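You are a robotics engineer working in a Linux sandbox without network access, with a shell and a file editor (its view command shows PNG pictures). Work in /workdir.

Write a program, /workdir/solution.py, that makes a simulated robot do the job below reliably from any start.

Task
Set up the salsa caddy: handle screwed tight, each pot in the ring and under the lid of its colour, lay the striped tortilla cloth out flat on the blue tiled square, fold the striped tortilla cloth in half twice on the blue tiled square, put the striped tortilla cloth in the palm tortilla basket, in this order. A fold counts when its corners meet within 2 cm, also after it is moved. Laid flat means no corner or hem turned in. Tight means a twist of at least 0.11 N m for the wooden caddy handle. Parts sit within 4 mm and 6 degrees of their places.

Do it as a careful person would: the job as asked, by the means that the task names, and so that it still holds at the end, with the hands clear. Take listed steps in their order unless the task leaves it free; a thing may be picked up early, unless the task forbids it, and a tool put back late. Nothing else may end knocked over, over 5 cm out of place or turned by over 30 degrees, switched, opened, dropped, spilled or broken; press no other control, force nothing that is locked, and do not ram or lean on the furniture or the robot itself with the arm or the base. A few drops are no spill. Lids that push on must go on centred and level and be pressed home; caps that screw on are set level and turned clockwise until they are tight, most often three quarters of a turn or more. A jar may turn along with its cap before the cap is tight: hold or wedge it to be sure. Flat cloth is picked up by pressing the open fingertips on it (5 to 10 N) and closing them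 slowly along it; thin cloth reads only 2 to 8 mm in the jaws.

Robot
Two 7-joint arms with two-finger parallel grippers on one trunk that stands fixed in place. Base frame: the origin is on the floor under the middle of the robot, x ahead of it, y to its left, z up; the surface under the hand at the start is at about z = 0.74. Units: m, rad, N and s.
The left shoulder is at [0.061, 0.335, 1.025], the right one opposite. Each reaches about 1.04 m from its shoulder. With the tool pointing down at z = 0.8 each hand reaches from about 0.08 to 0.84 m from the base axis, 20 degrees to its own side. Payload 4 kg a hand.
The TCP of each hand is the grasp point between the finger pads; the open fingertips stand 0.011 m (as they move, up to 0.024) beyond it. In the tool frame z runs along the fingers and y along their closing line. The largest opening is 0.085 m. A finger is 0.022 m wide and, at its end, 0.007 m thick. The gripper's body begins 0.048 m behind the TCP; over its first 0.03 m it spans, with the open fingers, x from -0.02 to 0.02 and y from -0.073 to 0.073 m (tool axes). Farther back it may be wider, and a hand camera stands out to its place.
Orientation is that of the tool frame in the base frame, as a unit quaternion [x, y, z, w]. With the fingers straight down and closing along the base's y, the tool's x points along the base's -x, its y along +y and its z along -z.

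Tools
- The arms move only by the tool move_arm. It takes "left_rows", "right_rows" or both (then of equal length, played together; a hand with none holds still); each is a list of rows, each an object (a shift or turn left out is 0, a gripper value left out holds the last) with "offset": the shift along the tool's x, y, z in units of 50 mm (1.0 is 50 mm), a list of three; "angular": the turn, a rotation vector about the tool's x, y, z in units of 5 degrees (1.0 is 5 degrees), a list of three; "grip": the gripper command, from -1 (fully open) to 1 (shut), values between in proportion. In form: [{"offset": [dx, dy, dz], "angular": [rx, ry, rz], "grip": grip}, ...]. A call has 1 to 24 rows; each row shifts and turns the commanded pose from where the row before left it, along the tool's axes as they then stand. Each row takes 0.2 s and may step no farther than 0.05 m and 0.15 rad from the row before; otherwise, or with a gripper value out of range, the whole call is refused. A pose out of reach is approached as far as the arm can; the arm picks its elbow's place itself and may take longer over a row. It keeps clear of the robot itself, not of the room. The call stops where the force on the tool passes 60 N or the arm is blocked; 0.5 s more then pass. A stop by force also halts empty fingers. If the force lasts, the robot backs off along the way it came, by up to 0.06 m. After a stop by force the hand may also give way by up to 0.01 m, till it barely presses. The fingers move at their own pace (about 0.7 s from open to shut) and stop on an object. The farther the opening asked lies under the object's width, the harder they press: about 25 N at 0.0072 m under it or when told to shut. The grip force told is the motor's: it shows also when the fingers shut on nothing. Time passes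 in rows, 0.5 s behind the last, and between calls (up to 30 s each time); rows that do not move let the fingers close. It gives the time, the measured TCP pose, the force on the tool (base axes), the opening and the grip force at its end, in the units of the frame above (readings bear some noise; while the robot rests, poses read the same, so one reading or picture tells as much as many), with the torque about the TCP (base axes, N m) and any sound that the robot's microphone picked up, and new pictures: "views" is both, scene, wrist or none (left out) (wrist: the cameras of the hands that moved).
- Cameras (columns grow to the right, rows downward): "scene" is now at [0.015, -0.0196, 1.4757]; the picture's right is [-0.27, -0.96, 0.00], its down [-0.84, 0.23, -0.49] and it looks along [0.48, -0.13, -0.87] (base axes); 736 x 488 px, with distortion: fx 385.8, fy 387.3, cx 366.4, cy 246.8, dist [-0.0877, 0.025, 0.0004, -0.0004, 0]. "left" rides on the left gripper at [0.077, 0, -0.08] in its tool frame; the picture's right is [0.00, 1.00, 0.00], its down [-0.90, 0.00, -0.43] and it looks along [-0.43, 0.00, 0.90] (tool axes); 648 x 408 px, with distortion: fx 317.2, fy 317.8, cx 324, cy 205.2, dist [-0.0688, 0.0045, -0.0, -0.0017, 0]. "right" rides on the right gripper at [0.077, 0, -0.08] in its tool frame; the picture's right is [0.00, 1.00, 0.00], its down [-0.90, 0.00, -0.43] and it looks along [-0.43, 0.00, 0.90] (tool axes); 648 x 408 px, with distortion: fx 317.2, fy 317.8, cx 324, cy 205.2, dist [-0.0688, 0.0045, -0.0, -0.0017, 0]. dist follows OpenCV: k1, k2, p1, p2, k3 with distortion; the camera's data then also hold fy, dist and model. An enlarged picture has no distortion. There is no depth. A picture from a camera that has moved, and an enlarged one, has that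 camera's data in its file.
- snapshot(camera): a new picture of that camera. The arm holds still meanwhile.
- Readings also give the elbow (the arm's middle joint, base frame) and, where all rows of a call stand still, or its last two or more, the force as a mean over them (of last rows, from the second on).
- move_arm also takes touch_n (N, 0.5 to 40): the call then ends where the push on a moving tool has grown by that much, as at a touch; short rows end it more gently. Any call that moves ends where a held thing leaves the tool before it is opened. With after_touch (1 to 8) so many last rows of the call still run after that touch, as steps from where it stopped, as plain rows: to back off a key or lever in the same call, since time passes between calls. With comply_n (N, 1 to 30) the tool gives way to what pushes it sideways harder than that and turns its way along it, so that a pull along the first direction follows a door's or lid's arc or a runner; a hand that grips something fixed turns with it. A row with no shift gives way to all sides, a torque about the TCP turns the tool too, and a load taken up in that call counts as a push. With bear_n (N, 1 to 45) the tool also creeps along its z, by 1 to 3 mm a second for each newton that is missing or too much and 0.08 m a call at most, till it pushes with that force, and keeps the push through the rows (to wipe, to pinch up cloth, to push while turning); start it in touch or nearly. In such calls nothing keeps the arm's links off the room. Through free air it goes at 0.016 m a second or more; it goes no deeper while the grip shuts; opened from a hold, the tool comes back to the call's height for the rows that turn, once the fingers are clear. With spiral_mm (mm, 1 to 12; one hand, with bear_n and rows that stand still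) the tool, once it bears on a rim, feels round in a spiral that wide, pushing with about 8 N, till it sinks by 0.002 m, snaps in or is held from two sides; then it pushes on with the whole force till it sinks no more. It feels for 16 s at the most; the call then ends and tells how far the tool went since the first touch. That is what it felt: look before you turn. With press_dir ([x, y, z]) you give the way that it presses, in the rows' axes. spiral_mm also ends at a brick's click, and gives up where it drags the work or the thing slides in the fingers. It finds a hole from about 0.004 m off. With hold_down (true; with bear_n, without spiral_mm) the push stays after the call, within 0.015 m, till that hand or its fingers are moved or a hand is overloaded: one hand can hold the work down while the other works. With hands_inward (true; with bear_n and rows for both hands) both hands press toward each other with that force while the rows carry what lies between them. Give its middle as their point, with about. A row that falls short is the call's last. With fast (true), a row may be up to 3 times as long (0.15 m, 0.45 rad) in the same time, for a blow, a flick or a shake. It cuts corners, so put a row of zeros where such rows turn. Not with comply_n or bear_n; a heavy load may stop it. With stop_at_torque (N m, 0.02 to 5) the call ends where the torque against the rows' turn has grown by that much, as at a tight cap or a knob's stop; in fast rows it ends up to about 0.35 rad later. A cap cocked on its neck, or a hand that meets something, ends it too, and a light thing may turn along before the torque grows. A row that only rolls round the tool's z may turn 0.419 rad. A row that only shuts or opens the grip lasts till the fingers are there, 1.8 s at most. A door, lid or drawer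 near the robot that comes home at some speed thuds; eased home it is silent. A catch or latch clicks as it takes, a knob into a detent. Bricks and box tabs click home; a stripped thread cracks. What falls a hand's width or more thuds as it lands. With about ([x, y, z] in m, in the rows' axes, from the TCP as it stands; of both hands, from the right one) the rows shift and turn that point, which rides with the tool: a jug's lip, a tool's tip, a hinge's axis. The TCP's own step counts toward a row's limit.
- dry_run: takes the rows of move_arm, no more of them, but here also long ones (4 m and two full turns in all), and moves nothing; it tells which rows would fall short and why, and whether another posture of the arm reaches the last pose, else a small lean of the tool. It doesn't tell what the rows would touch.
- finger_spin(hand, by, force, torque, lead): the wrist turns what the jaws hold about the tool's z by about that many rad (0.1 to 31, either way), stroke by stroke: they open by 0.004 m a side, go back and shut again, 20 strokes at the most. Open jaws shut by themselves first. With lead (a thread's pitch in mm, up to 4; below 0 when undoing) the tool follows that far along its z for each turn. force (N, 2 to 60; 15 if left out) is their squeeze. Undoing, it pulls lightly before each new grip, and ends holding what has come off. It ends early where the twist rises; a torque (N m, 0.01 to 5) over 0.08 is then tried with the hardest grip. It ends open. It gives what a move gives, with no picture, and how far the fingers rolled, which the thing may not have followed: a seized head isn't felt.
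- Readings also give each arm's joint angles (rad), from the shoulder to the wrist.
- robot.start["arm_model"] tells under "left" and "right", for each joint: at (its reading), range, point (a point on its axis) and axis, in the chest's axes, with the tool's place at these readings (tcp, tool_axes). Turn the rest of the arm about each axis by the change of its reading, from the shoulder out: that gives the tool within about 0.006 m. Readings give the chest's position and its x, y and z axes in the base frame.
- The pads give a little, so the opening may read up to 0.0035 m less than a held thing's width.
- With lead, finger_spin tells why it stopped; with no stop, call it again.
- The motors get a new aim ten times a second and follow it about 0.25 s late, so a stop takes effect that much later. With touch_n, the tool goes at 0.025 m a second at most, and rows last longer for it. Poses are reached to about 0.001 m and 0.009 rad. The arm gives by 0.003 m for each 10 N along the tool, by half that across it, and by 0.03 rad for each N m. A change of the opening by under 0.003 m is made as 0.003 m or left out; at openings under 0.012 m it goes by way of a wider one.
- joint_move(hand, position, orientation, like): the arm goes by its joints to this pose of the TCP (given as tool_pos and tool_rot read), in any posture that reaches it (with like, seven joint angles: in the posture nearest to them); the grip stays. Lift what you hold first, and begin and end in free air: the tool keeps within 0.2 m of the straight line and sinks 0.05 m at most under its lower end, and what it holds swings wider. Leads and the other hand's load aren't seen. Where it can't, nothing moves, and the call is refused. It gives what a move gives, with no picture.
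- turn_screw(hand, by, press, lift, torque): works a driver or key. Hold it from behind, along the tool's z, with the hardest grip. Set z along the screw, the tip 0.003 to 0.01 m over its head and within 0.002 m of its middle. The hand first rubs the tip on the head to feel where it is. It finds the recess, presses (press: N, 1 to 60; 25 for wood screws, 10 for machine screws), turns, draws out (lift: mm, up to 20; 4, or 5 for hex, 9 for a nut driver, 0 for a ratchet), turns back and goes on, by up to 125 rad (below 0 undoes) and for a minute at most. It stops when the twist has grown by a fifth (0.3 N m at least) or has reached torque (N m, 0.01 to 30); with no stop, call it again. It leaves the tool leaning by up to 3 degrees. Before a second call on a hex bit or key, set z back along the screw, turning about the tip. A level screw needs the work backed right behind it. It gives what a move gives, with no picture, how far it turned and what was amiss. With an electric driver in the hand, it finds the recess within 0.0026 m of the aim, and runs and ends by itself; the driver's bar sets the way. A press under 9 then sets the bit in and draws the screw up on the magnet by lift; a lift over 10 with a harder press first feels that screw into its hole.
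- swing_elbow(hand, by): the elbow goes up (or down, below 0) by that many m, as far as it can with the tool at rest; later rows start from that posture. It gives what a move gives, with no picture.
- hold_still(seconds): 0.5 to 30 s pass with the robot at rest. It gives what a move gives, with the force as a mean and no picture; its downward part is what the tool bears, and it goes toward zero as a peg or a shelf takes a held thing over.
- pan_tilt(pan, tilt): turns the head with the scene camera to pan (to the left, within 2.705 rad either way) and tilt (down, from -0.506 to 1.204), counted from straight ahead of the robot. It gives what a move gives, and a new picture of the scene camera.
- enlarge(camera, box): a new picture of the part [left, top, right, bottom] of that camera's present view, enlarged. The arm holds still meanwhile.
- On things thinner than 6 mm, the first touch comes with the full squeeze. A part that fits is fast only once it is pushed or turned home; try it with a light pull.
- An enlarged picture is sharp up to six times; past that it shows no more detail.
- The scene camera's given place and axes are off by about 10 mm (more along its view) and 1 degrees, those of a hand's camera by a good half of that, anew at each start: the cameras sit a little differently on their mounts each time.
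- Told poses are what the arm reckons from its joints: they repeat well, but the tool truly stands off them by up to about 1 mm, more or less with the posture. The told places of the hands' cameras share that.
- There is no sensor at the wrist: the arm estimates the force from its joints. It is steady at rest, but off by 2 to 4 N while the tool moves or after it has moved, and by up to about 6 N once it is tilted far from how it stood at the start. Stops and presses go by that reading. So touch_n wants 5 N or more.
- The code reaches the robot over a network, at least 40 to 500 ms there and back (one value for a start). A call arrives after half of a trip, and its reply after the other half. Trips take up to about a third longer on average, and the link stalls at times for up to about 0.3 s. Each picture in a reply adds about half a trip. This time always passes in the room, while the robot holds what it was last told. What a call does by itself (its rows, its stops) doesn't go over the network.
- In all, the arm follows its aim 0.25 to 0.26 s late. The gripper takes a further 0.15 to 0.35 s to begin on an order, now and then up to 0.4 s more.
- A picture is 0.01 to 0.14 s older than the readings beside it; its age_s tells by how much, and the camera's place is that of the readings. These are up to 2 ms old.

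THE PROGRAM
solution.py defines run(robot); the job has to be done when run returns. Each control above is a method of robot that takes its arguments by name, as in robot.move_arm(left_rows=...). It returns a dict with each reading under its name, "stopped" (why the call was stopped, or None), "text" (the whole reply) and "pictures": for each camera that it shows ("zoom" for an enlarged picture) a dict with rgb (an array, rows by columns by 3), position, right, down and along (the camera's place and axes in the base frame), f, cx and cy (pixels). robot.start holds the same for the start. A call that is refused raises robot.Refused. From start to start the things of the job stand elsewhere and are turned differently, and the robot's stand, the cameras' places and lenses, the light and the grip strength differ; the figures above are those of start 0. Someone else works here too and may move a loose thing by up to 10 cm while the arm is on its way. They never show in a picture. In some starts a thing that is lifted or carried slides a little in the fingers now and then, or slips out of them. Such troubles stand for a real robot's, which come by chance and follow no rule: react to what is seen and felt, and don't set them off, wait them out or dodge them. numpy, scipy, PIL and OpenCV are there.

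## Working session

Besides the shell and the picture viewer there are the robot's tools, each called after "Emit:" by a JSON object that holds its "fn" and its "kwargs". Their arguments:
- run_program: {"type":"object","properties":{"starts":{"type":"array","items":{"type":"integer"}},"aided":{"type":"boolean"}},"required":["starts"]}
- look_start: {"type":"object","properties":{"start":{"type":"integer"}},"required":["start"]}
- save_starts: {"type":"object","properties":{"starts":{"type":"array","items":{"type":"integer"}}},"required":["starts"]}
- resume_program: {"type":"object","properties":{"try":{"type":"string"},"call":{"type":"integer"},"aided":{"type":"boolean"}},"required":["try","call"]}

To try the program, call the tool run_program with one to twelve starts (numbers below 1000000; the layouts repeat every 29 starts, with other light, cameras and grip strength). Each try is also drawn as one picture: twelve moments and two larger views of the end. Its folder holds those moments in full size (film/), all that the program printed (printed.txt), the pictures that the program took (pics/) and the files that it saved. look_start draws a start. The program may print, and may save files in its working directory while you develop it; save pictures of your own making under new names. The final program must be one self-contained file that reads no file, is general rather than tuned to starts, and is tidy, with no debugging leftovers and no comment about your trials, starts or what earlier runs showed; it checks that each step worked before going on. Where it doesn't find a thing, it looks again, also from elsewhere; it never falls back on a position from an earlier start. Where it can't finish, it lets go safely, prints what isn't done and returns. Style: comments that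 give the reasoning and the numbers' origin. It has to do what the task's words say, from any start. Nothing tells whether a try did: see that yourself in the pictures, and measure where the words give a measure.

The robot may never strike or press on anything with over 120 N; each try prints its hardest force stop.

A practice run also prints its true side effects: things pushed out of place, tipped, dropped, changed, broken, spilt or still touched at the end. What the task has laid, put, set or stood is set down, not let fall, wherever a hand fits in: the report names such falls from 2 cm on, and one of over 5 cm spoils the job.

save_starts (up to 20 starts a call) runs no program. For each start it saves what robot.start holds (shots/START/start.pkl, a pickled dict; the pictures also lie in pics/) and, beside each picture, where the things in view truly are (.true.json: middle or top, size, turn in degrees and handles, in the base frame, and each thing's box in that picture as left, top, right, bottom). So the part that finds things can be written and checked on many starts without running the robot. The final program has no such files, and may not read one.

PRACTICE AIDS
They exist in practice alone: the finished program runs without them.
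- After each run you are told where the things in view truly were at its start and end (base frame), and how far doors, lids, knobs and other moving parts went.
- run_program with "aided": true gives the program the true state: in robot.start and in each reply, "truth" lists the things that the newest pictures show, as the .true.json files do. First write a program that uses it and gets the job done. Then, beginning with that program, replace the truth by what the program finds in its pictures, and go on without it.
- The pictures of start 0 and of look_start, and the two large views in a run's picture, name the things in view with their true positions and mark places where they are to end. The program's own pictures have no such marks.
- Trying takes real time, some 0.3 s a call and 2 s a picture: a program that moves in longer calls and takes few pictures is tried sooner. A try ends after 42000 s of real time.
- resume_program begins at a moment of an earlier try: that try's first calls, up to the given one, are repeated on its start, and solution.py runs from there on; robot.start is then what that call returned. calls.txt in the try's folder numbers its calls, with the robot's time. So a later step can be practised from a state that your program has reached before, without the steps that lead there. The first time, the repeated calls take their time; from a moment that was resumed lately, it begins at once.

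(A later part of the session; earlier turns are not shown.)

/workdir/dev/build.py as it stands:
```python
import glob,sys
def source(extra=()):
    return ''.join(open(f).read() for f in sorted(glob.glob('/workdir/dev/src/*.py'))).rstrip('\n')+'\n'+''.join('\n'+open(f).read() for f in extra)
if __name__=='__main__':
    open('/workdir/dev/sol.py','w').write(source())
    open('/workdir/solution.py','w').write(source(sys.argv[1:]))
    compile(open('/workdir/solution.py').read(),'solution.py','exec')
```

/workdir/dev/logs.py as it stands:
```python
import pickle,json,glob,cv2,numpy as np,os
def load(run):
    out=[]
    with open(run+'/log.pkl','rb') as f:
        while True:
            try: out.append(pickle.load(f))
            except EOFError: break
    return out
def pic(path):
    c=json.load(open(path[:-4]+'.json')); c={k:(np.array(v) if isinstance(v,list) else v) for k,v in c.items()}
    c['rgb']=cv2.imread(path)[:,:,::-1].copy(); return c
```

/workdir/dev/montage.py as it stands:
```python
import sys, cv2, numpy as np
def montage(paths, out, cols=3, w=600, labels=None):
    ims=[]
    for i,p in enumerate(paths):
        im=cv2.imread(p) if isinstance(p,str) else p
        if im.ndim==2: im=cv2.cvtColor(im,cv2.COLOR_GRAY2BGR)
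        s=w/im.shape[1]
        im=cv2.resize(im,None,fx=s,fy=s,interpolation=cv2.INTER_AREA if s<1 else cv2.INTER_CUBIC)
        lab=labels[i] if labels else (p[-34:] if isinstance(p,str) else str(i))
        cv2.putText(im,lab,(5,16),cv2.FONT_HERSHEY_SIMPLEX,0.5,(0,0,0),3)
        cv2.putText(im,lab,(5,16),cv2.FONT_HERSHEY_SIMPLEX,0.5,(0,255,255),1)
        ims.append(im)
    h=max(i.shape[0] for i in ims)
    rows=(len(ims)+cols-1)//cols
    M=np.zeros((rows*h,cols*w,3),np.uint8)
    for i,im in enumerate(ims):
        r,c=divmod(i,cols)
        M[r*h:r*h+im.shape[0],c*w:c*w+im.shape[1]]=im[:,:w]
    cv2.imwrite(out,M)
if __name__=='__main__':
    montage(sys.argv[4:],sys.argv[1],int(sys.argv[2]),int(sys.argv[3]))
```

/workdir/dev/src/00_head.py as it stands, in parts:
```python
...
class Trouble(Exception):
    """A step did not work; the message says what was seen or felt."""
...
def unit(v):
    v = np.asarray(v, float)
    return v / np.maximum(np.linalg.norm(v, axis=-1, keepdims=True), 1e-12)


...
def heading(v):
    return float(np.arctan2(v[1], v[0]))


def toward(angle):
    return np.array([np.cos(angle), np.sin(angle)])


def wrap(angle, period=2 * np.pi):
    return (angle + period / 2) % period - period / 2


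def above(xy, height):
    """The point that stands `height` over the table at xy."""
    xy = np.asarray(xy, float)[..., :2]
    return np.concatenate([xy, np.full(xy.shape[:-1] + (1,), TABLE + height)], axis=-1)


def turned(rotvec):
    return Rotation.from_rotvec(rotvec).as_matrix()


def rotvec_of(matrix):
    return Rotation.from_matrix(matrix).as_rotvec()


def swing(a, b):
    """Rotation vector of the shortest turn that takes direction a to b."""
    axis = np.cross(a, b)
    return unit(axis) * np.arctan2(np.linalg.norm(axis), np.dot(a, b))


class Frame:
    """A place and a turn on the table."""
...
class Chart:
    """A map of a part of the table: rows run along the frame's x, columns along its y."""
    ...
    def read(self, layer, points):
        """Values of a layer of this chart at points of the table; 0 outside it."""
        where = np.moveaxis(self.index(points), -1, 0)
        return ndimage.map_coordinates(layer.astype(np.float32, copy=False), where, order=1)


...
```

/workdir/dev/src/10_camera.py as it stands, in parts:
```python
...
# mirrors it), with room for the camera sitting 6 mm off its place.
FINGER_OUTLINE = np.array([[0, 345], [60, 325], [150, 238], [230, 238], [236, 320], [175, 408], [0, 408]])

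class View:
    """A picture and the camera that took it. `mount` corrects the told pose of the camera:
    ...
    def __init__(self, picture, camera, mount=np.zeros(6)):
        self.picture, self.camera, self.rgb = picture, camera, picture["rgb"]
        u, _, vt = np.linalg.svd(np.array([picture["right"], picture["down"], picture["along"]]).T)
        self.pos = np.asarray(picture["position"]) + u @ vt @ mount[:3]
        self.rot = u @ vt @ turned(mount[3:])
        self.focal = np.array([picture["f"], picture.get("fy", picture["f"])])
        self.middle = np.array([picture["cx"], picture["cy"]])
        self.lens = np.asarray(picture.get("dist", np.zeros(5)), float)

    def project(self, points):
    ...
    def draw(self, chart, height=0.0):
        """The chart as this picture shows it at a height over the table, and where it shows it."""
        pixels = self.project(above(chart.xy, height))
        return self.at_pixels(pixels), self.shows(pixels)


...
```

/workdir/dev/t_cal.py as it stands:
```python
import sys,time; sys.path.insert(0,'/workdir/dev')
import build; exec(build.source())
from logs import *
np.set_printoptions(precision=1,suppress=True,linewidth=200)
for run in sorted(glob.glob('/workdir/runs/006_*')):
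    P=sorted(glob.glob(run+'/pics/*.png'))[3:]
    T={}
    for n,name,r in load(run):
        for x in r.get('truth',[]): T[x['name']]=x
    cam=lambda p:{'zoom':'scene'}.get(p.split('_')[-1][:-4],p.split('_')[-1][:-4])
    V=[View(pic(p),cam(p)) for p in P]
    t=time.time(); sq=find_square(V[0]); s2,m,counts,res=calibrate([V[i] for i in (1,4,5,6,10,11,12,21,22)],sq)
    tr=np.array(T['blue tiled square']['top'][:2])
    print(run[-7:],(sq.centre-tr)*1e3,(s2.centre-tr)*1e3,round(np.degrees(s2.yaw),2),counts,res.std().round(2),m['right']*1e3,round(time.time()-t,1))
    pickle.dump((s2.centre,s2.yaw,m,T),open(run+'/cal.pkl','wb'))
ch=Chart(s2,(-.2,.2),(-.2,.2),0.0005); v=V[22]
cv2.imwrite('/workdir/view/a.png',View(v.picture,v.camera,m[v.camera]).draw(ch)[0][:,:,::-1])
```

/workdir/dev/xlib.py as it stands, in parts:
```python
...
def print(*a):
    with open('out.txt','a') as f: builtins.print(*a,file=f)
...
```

View /workdir/view/a.png

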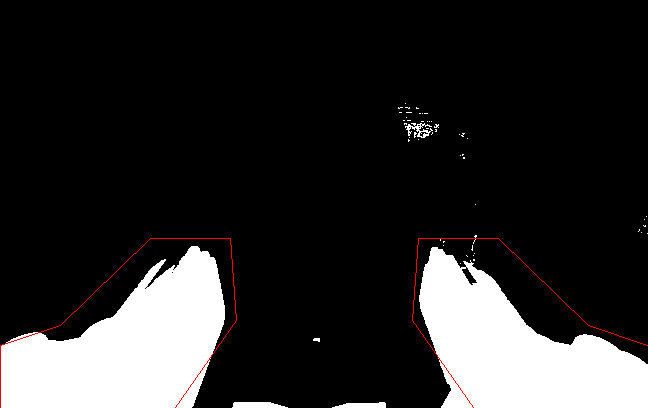

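```bash
cd /workdir; python3 - <<'EOF'
s=open('dev/src/10_camera.py').read()
s=s.replace("[[0, 345], [60, 325], [150, 238], [230, 238], [236, 320], [175, 408], [0, 408]]","[[0, 328], [70, 322], [155, 238], [222, 238], [236, 320], [208, 408], [0, 408]]")
s=s.replace("""self.middle = np.array([picture["cx"], picture["cy"]])""","""self.middle = np.array([picture["cx"], picture["cy"]]) - 0.5    # from pixel edges to centres""")
open('dev/src/10_camera.py','w').write(s)
EOF
cat > dev/src/20_motion.py <<'EOF'
# ---------------------------------------------------------------- arms

OPEN = 0.085                # largest opening of a gripper
ROW_TIME = 0.2
CAMERA_AT = np.array([0.077, 0.0, -0.08])       # a hand's camera, in its tool frame
SHOULDER = {hand: np.array([0.06, 0.33 * SIDE[hand], 1.025]) for hand in HANDS}
WRIST_BACK = 0.31           # from the TCP back to the wrist's bend (arm_model)
WRIST_REACH = 0.71          # upper arm and forearm make 0.735; the rest keeps the elbow bent


def pointing_down(yaw, lean=(0, 0, 0)):
    """Tool orientation with the fingers down and closing across the direction `yaw`. The camera
    stands on the side opposite to `yaw` and looks that way. `lean` is a further rotation vector."""
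    return turned(lean) @ turned(yaw * UP) @ np.diag([-1.0, 1.0, -1.0])


def yaw_and_lean(rot):
    lean = swing(-UP, rot[:, 2])
    return heading(-(turned(-lean) @ rot)[:, 0]), lean


def wrist_turn(hand, pos, yaw):
    """About how far from the middle of its range (+-3.05) the last joint stands at this yaw."""
    return wrap(yaw - np.pi - heading(np.asarray(pos)[:2] - SHOULDER[hand][:2]))


def wrist_reach(hand, pos, rot):
    return np.linalg.norm(pos - WRIST_BACK * rot[:, 2] - SHOULDER[hand])


def reaching(hand, pos, yaw, level_jaws=False):
    """The pose at `pos` that points as nearly down as the arm's length allows. With level_jaws
    the tool leans only about its closing line, so that both fingertips stay at one height."""
    rot = pointing_down(yaw)
    axis = unit(np.cross(pos - SHOULDER[hand], UP))
    if level_jaws:
        axis = rot[:, 1] * np.sign(rot[:, 1] @ axis)
    for angle in np.arange(0, 0.9, 0.01):
        if wrist_reach(hand, pos, turned(angle * axis) @ rot) < WRIST_REACH:
            break
    return np.array(pos, float), turned(angle * axis) @ rot


def looking(hand, eye, yaw=np.pi, tip=0.25):
    """The pose that puts the hand's camera at `eye`. Tipped by 0.25 rad, the part of its picture
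    that the fingers leave free is centred on what lies straight below."""
    rot = pointing_down(yaw) @ turned([0, tip, 0])
    axis = unit(np.cross(eye - SHOULDER[hand], UP))
    for angle in np.arange(0, 0.9, 0.02):
        leaned = turned(angle * axis) @ rot
        if wrist_reach(hand, eye - leaned @ CAMERA_AT, leaned) < WRIST_REACH:
            break
    return eye - leaned @ CAMERA_AT, leaned


class Leg:
    """One straight stretch of a move. poses: {hand: (position, orientation) or None to stay};
    opening: of those hands' jaws, set at once, or (from, to) to go there evenly."""

    def __init__(self, poses, speed=0.22, opening=None, rows=1):
        self.poses, self.speed, self.opening, self.rows = poses, speed, opening, rows


class Rig:
    """The robot's controls, in terms of poses in the base frame."""

    def __init__(self, robot):
        self.robot, self.state = robot, robot.start
        self.mounts = {camera: np.zeros(6) for camera in ("scene",) + HANDS}
        self.head = robot.start["pictures"].get("scene")

    def call(self, control, **arguments):
        try:
            reply = getattr(self.robot, control)(**arguments)
        except self.robot.Refused as refusal:
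            raise Trouble(f"{control} was refused: {refusal}") from None
        if "left_tool_pos" in reply:
            self.state = reply
        return reply

    def pos(self, hand):
        return np.array(self.state[f"{hand}_tool_pos"])

    def rot(self, hand):
        return Rotation.from_quat(self.state[f"{hand}_tool_rot"]).as_matrix()

    def opening(self, hand):
        return self.state[f"{hand}_opening"]

    def force(self, hand):
        return np.array(self.state.get(f"{hand}_mean force", self.state[f"{hand}_ft_force"]))

    def shifted(self, hand, shift):
        return self.pos(hand) + shift, self.rot(hand)

    def raised(self, hand, height):
        """The present pose, moved up to `height` over the table if it is lower."""
        return self.shifted(hand, UP * max(0.0, TABLE + height - self.pos(hand)[2]))

    def rows(self, legs):
        """The rows of move_arm for these legs. Position, yaw and lean change evenly, and the yaw
        goes the way round that stays within the last joint's range."""
        hands = [hand for hand in HANDS if any(hand in leg.poses for leg in legs)]
        rows, now = {hand: [] for hand in hands}, {}
        for hand in hands:
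            pos, (yaw, lean) = self.pos(hand), yaw_and_lean(self.rot(hand))
            by_joint = np.pi + heading(pos - SHOULDER[hand]) - SIDE[hand] * self.state[f"{hand}_joint angles"][6]
            now[hand] = np.concatenate([pos, [by_joint + wrap(yaw - by_joint)], lean])
        for leg in legs:
            goal, count = dict(now), leg.rows
            for hand, pose in leg.poses.items():
                if pose is None:
                    continue
                yaw, lean = yaw_and_lean(pose[1])
                middle = np.pi + heading(pose[0] - SHOULDER[hand])
                yaw = now[hand][3] + wrap(yaw - now[hand][3])
                if abs(yaw - middle) > np.pi and abs(yaw - now[hand][3]) > 0.3:
                    yaw = middle + wrap(yaw - middle)
                goal[hand] = np.concatenate([pose[0], [yaw], lean])
                change = goal[hand] - now[hand]
                count = max(count, np.linalg.norm(change[:3]) / (leg.speed * ROW_TIME),
                            np.linalg.norm(change[3:]) / 0.13)      # a row may turn 0.15 rad
            count = int(np.ceil(count))
            for hand in hands:
                steps = np.linspace(now[hand], goal[hand], count + 1)
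                for number, (a, b) in enumerate(zip(steps, steps[1:]), 1):
                    rot = pointing_down(a[3], a[4:])
                    row = {"offset": (rot.T @ (b[:3] - a[:3]) / 0.05).tolist(),
                           "angular": (rotvec_of(rot.T @ pointing_down(b[3], b[4:])) / np.radians(5)).tolist()}
                    if leg.opening is not None and hand in leg.poses:
                        first, last = np.broadcast_to(leg.opening, 2)
                        width = first + (last - first) * number / count
                        row["grip"] = float(np.clip(1 - 2 * width / OPEN, -1, 1))
                    rows[hand].append(row)
            now = goal
        return rows

    def move(self, *legs, **options):
        """Run the legs. Returns whether a stop that was asked for (touch_n, stop_at_torque)
        ended them; any other stop, or a pose out of reach, raises Trouble."""
        rows = self.rows(legs)
        for first in range(0, len(next(iter(rows.values()))), 24):
            reply = self.call("move_arm", **{f"{hand}_rows": part[first:first + 24] for hand, part in rows.items()},
                              **options)
            if reply["stopped"] and "as was asked" in reply["stopped"]:
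                return True
            if reply["stopped"]:
                raise Trouble(reply["stopped"])
            if "out of reach" in reply["text"]:
                raise Trouble("a pose was out of reach")
        return False

    def go(self, hand, pose=None, speed=0.22, opening=None, rows=1, **options):
        return self.move(Leg({hand: pose}, speed, opening, rows), **options)

    def can_move(self, *legs):
        """Whether the arms can follow these legs (at most 24 rows are asked about, spread evenly)."""
        merged = {}
        for hand, rows in self.rows(legs).items():
            merged[f"{hand}_rows"] = []
            for group in np.array_split(np.arange(len(rows)), min(24, len(rows))):
                shift, rot = np.zeros(3), np.eye(3)
                for number in group:
                    shift = shift + rot @ rows[number]["offset"]
                    rot = rot @ turned(np.radians(5) * np.array(rows[number]["angular"]))
                merged[f"{hand}_rows"].append({"offset": shift.tolist(),
                                               "angular": (rotvec_of(rot) / np.radians(5)).tolist()})
        return "would fall short" not in self.call("dry_run", **merged)["text"]

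    def home(self, hand):
        """High up beside the work, the elbow up and a little out, the last joint in mid-range."""
        if self.pos(hand)[2] < TABLE + 0.24:
            self.go(hand, reaching(hand, above(self.pos(hand), 0.25), yaw_and_lean(self.rot(hand))[0]))
        self.call("joint_move", hand=hand, position=[0.42, 0.40 * SIDE[hand], TABLE + 0.33],
                  orientation=Rotation.from_matrix(pointing_down(np.pi)).as_quat().tolist(),
                  like=[-0.55, 0.3, -0.5, 1.6, 0.15, 1.3, 0.0])

    def snap(self, camera):
        return View(self.call("snapshot", camera=camera)["pictures"][camera], camera, self.mounts[camera])

    def look(self, poses):
        """Take the open hands to these poses; returns their cameras' views."""
        self.move(Leg(poses, opening=OPEN))
        return [self.snap(hand) for hand in poses]

    def look_from(self, hand, xy, height, yaw=np.pi):
        return self.look({hand: looking(hand, above(xy, height), yaw)})[0]

    def turn_head(self, xy):
        """Aim the scene camera, which stands 0.74 m over the table, at a point on it."""
        tilt = min(np.arctan2(0.74, np.hypot(*xy[:2])), 1.2)
        self.head = self.call("pan_tilt", pan=heading(xy), tilt=float(tilt))["pictures"]["scene"]
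        return View(self.head, "scene", self.mounts["scene"])

    def zoom(self, xy, radius):
        """The scene camera's enlarged view of the table within `radius` of xy."""
        ring = above(xy[:2] + radius * toward(np.arange(8) * np.pi / 4).T, 0.02)
        pixels = View(self.head, "scene", self.mounts["scene"]).project(ring)
        size = np.array(self.head["rgb"].shape[1::-1])
        low, high = np.clip(pixels.min(axis=0), 0, size - 60), np.clip(pixels.max(axis=0), 60, size)
        box = [int(value) for value in (*low, *high)]
        return View(self.call("enlarge", camera="scene", box=box)["pictures"]["zoom"], "scene", self.mounts["scene"])


EOF
python3 dev/t_cal.py >/dev/null 2>&1
cat > dev/common.py <<'EOF'
import sys,time; sys.path.insert(0,'/workdir/dev')
import build; exec(build.source())
from logs import *
from montage import montage
np.set_printoptions(precision=3,suppress=True,linewidth=200)
def camname(p):
    c=p.split('_')[-1][:-4]; return 'scene' if c=='zoom' else c
def survey(run):
    c,y,m,T=pickle.load(open(run+'/cal.pkl','rb'))
    P=sorted(glob.glob(run+'/pics/*.png'))[3:]
    return Frame(c,y),[View(pic(p),camname(p),m[camname(p)]) for p in P],T
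def bgr(a): return np.ascontiguousarray(np.clip(a,0,255).astype(np.uint8)[::-1,::-1,::-1])
SURVEYS=sorted(glob.glob('/workdir/runs/006_*'))
EOF
cat > dev/t_col.py <<'EOF'
from common import *
print(looking('left',np.array([.5,.3,1.1]))[1])
ims=[]
for run in SURVEYS[::2]:
    sq,V,T=survey(run)
    ch=Chart(sq,(-.1,.4),(.1,.55),0.002)
    for i in (3,8,21):
        rgb,seen=V[i].draw(ch)
        L=np.log(cv2.GaussianBlur(rgb,(0,0),0.7)+4)
        w=np.clip((L[...,0]-L[...,2])*255,0,255).astype(np.uint8)
        ims+= [bgr(rgb),cv2.applyColorMap(w[::-1,::-1].copy(),cv2.COLORMAP_JET)]
montage(ims,'/workdir/view/m1.png',6,260)
EOF
cd dev; python3 t_col.py
```

```text
[[ 0.969 -0.     0.247]
 [-0.    -1.    -0.   ]
 [ 0.247  0.    -0.969]]
```

View /workdir/view/m1.png

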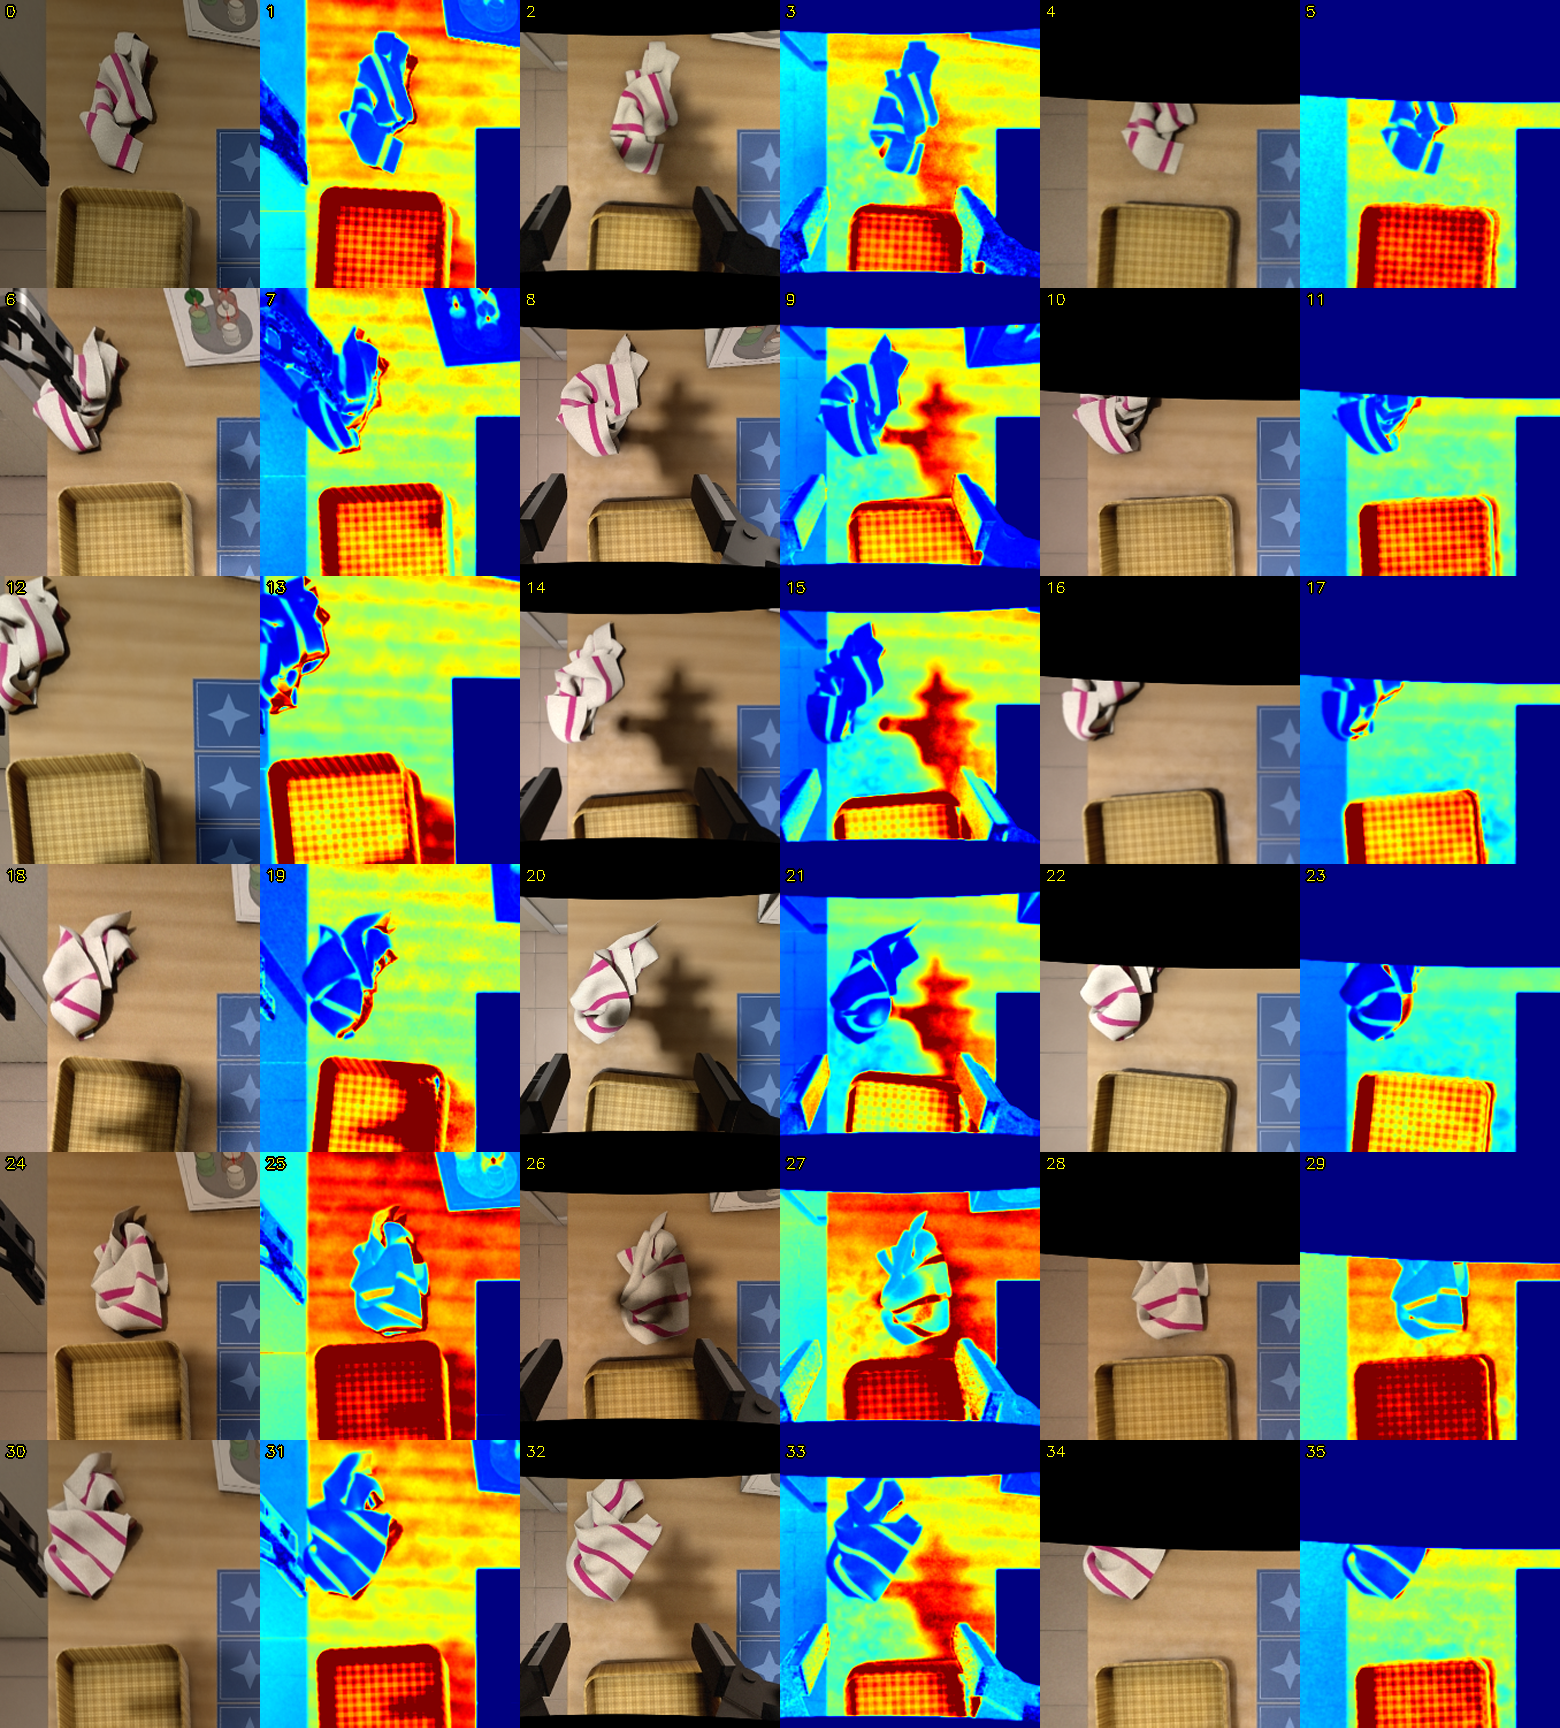

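```bash
cd /workdir && ls -la . dev dev/src runs | head -100 && cat dev/build.py dev/common.py && cat dev/src/00_head.py
```

```text
.:
total 40
drwxr-xr-x  8 agent agent 4096 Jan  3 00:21 .
drwxr-xr-x 22 root  root  4096 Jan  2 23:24 ..
drwxr-xr-x  3 agent agent 4096 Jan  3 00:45 dev
drwxr-xr-x  2 agent agent 4096 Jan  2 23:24 pics
drwxr-xr-x 23 agent agent 4096 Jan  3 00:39 runs
drwxr-xr-x 42 agent agent 4096 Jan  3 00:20 shots
-rw-r--r--  1 agent agent 6074 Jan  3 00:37 solution.py
drwxr-xr-x  3 agent agent 4096 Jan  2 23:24 start0
drwxr-xr-x  2 agent agent 4096 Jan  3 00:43 view

dev:
total 64
drwxr-xr-x 3 agent agent 4096 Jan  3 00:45 .
drwxr-xr-x 8 agent agent 4096 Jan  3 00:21 ..
-rw-r--r-- 1 agent agent  399 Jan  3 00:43 build.py
-rw-r--r-- 1 agent agent  604 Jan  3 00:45 common.py
-rw-r--r-- 1 agent agent 1737 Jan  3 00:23 kin.py
-rw-r--r-- 1 agent agent  408 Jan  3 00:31 logs.py
-rw-r--r-- 1 agent agent  968 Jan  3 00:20 montage.py
drwxr-xr-x 2 agent agent 4096 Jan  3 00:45 src
-rw-r--r-- 1 agent agent  999 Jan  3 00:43 t_cal.py
-rw-r--r-- 1 agent agent 1450 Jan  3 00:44 t_cal2.py
-rw-r--r-- 1 agent agent  460 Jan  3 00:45 t_col.py
-rw-r--r-- 1 agent agent 1311 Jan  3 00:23 x1.py
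-rw-r--r-- 1 agent agent 1821 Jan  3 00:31 x2.py
-rw-r--r-- 1 agent agent 1140 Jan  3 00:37 x3.py
-rw-r--r-- 1 agent agent 4934 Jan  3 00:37 xlib.py

dev/src:
total 36
drwxr-xr-x 2 agent agent 4096 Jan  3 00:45 .
drwxr-xr-x 3 agent agent 4096 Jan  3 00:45 ..
-rw-r--r-- 1 agent agent 4443 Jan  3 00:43 00_head.py
-rw-r--r-- 1 agent agent 6503 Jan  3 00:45 10_camera.py
-rw-r--r-- 1 agent agent 9993 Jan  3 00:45 20_motion.py

runs:
total 92
drwxr-xr-x 23 agent agent 4096 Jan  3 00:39 .
drwxr-xr-x  8 agent agent 4096 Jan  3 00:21 ..
drwxr-xr-x  4 agent agent 4096 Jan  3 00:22 003_start0
drwxr-xr-x  4 agent agent 4096 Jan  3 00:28 004_start16
drwxr-xr-x  4 agent agent 4096 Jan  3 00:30 004_start24
drwxr-xr-x  4 agent agent 4096 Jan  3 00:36 005_start14
drwxr-xr-x  4 agent agent 4096 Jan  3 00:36 005_start16
drwxr-xr-x  4 agent agent 4096 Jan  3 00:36 005_start17
drwxr-xr-x  4 agent agent 4096 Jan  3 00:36 005_start18
drwxr-xr-x  4 agent agent 4096 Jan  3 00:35 005_start24
drwxr-xr-x  4 agent agent 4096 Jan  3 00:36 005_start8
drwxr-xr-x  4 agent agent 4096 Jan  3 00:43 006_start11
drwxr-xr-x  4 agent agent 4096 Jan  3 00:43 006_start15
drwxr-xr-x  4 agent agent 4096 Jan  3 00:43 006_start16
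drwxr-xr-x  4 agent agent 4096 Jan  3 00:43 006_start18
drwxr-xr-x  4 agent agent 4096 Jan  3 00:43 006_start2
drwxr-xr-x  4 agent agent 4096 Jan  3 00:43 006_start24
drwxr-xr-x  4 agent agent 4096 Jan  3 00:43 006_start25
drwxr-xr-x  4 agent agent 4096 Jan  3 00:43 006_start27
drwxr-xr-x  4 agent agent 4096 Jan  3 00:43 006_start28
drwxr-xr-x  4 agent agent 4096 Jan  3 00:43 006_start5
drwxr-xr-x  4 agent agent 4096 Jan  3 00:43 006_start7
drwxr-xr-x  4 agent agent 4096 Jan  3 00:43 006_start8
import glob,sys
def source(extra=()):
    return ''.join(open(f).read() for f in sorted(glob.glob('/workdir/dev/src/*.py'))).rstrip('\n')+'\n'+''.join('\n'+open(f).read() for f in extra)
if __name__=='__main__':
    open('/workdir/dev/sol.py','w').write(source())
    open('/workdir/solution.py','w').write(source(sys.argv[1:]))
    compile(open('/workdir/solution.py').read(),'solution.py','exec')
import sys,time; sys.path.insert(0,'/workdir/dev')
import build; exec(build.source())
from logs import *
from montage import montage
np.set_printoptions(precision=3,suppress=True,linewidth=200)
def camname(p):
    c=p.split('_')[-1][:-4]; return 'scene' if c=='zoom' else c
def survey(run):
    c,y,m,T=pickle.load(open(run+'/cal.pkl','rb'))
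    P=sorted(glob.glob(run+'/pics/*.png'))[3:]
    return Frame(c,y),[View(pic(p),camname(p),m[camname(p)]) for p in P],T
def bgr(a): return np.ascontiguousarray(np.clip(a,0,255).astype(np.uint8)[::-1,::-1,::-1])
SURVEYS=sorted(glob.glob('/workdir/runs/006_*'))
"""Set up the salsa caddy, then spread, fold and put away the tortilla cloth."""
import itertools

import cv2
import numpy as np
from scipy import ndimage
from scipy.optimize import least_squares
from scipy.spatial.transform import Rotation

cv2.setNumThreads(1)

TABLE = 0.74                # height of the work top, from the task
UP = np.array([0.0, 0.0, 1.0])
HANDS = ("left", "right")
SIDE = {"left": 1, "right": -1}


class Trouble(Exception):
    """A step did not work; the message says what was seen or felt."""


# ---------------------------------------------------------------- geometry

def unit(v):
    v = np.asarray(v, float)
    return v / np.maximum(np.linalg.norm(v, axis=-1, keepdims=True), 1e-12)


def dist(a, b):
    """Distance in the plane of the table."""
    return float(np.hypot(a[0] - b[0], a[1] - b[1]))


def heading(v):
    return float(np.arctan2(v[1], v[0]))


def toward(angle):
    return np.array([np.cos(angle), np.sin(angle)])


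def wrap(angle, period=2 * np.pi):
    return (angle + period / 2) % period - period / 2


def above(xy, height):
    """The point that stands `height` over the table at xy."""
    xy = np.asarray(xy, float)[..., :2]
    return np.concatenate([xy, np.full(xy.shape[:-1] + (1,), TABLE + height)], axis=-1)


def turned(rotvec):
    return Rotation.from_rotvec(rotvec).as_matrix()


def rotvec_of(matrix):
    return Rotation.from_matrix(matrix).as_rotvec()


def swing(a, b):
    """Rotation vector of the shortest turn that takes direction a to b."""
    axis = np.cross(a, b)
    return unit(axis) * np.arctan2(np.linalg.norm(axis), np.dot(a, b))


class Frame:
    """A place and a turn on the table."""

    def __init__(self, centre, yaw=0.0):
        self.centre, self.yaw = np.array(centre[:2], float), float(yaw)
        self.axes = np.array([toward(yaw), toward(yaw + np.pi / 2)])

    def world(self, local):
        return self.centre + np.asarray(local, float) @ self.axes

    def local(self, point):
        return (np.asarray(point, float)[..., :2] - self.centre) @ self.axes.T


class Chart:
    """A map of a part of the table: rows run along the frame's x, columns along its y."""

    def __init__(self, frame, x_range, y_range, cell):
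        self.frame, self.cell = frame, cell
        self.origin = np.array([x_range[0], y_range[0]])
        grid = np.meshgrid(np.arange(*x_range, cell), np.arange(*y_range, cell), indexing="ij")
        self.xy = frame.world(np.stack(grid, axis=-1)).astype(np.float32)

    def point(self, row_col):
        return self.frame.world(self.origin + np.asarray(row_col, float) * self.cell)

    def index(self, point):
        return (self.frame.local(point) - self.origin) / self.cell

    def read(self, layer, points):
        """Values of a layer of this chart at points of the table; 0 outside it."""
        where = np.moveaxis(self.index(points), -1, 0)
        return ndimage.map_coordinates(layer.astype(np.float32, copy=False), where, order=1)


def disc(radius):
    return cv2.getStructuringElement(cv2.MORPH_ELLIPSE, (2 * radius + 1, 2 * radius + 1))


def opened(mask, radius):
    return cv2.morphologyEx(mask.astype(np.uint8), cv2.MORPH_OPEN, disc(radius)) > 0


def closed(mask, radius):
    return cv2.morphologyEx(mask.astype(np.uint8), cv2.MORPH_CLOSE, disc(radius)) > 0


def grown(mask, radius):
    return cv2.dilate(mask.astype(np.uint8), disc(radius)) > 0


def main_blob(mask, weight=None):
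    """The connected part of a mask that holds the most weight (the most cells, if none)."""
    labels, count = ndimage.label(mask)
    if count == 0:
        return mask
    sums = ndimage.sum(mask if weight is None else weight, labels, np.arange(1, count + 1))
    return labels == 1 + np.argmax(sums)


def outline(mask):
    """(row, column) points round the largest blob of a mask."""
    contours, _ = cv2.findContours(mask.astype(np.uint8), cv2.RETR_EXTERNAL, cv2.CHAIN_APPROX_NONE)
    return max(contours, key=cv2.contourArea)[:, 0, ::-1]


def bounding_box(points, near_yaw=0.0):
    """Smallest rectangle round points: its frame (within 45 degrees of near_yaw) and its sides."""
    _, _, angle = cv2.minAreaRect(np.asarray(points * 1000, np.float32))
    frame = Frame((0, 0), near_yaw + wrap(np.radians(angle) - near_yaw, np.pi / 2))
    local = frame.local(points)
    low, high = local.min(axis=0), local.max(axis=0)
    return Frame(frame.world((low + high) / 2), frame.yaw), high - low
```

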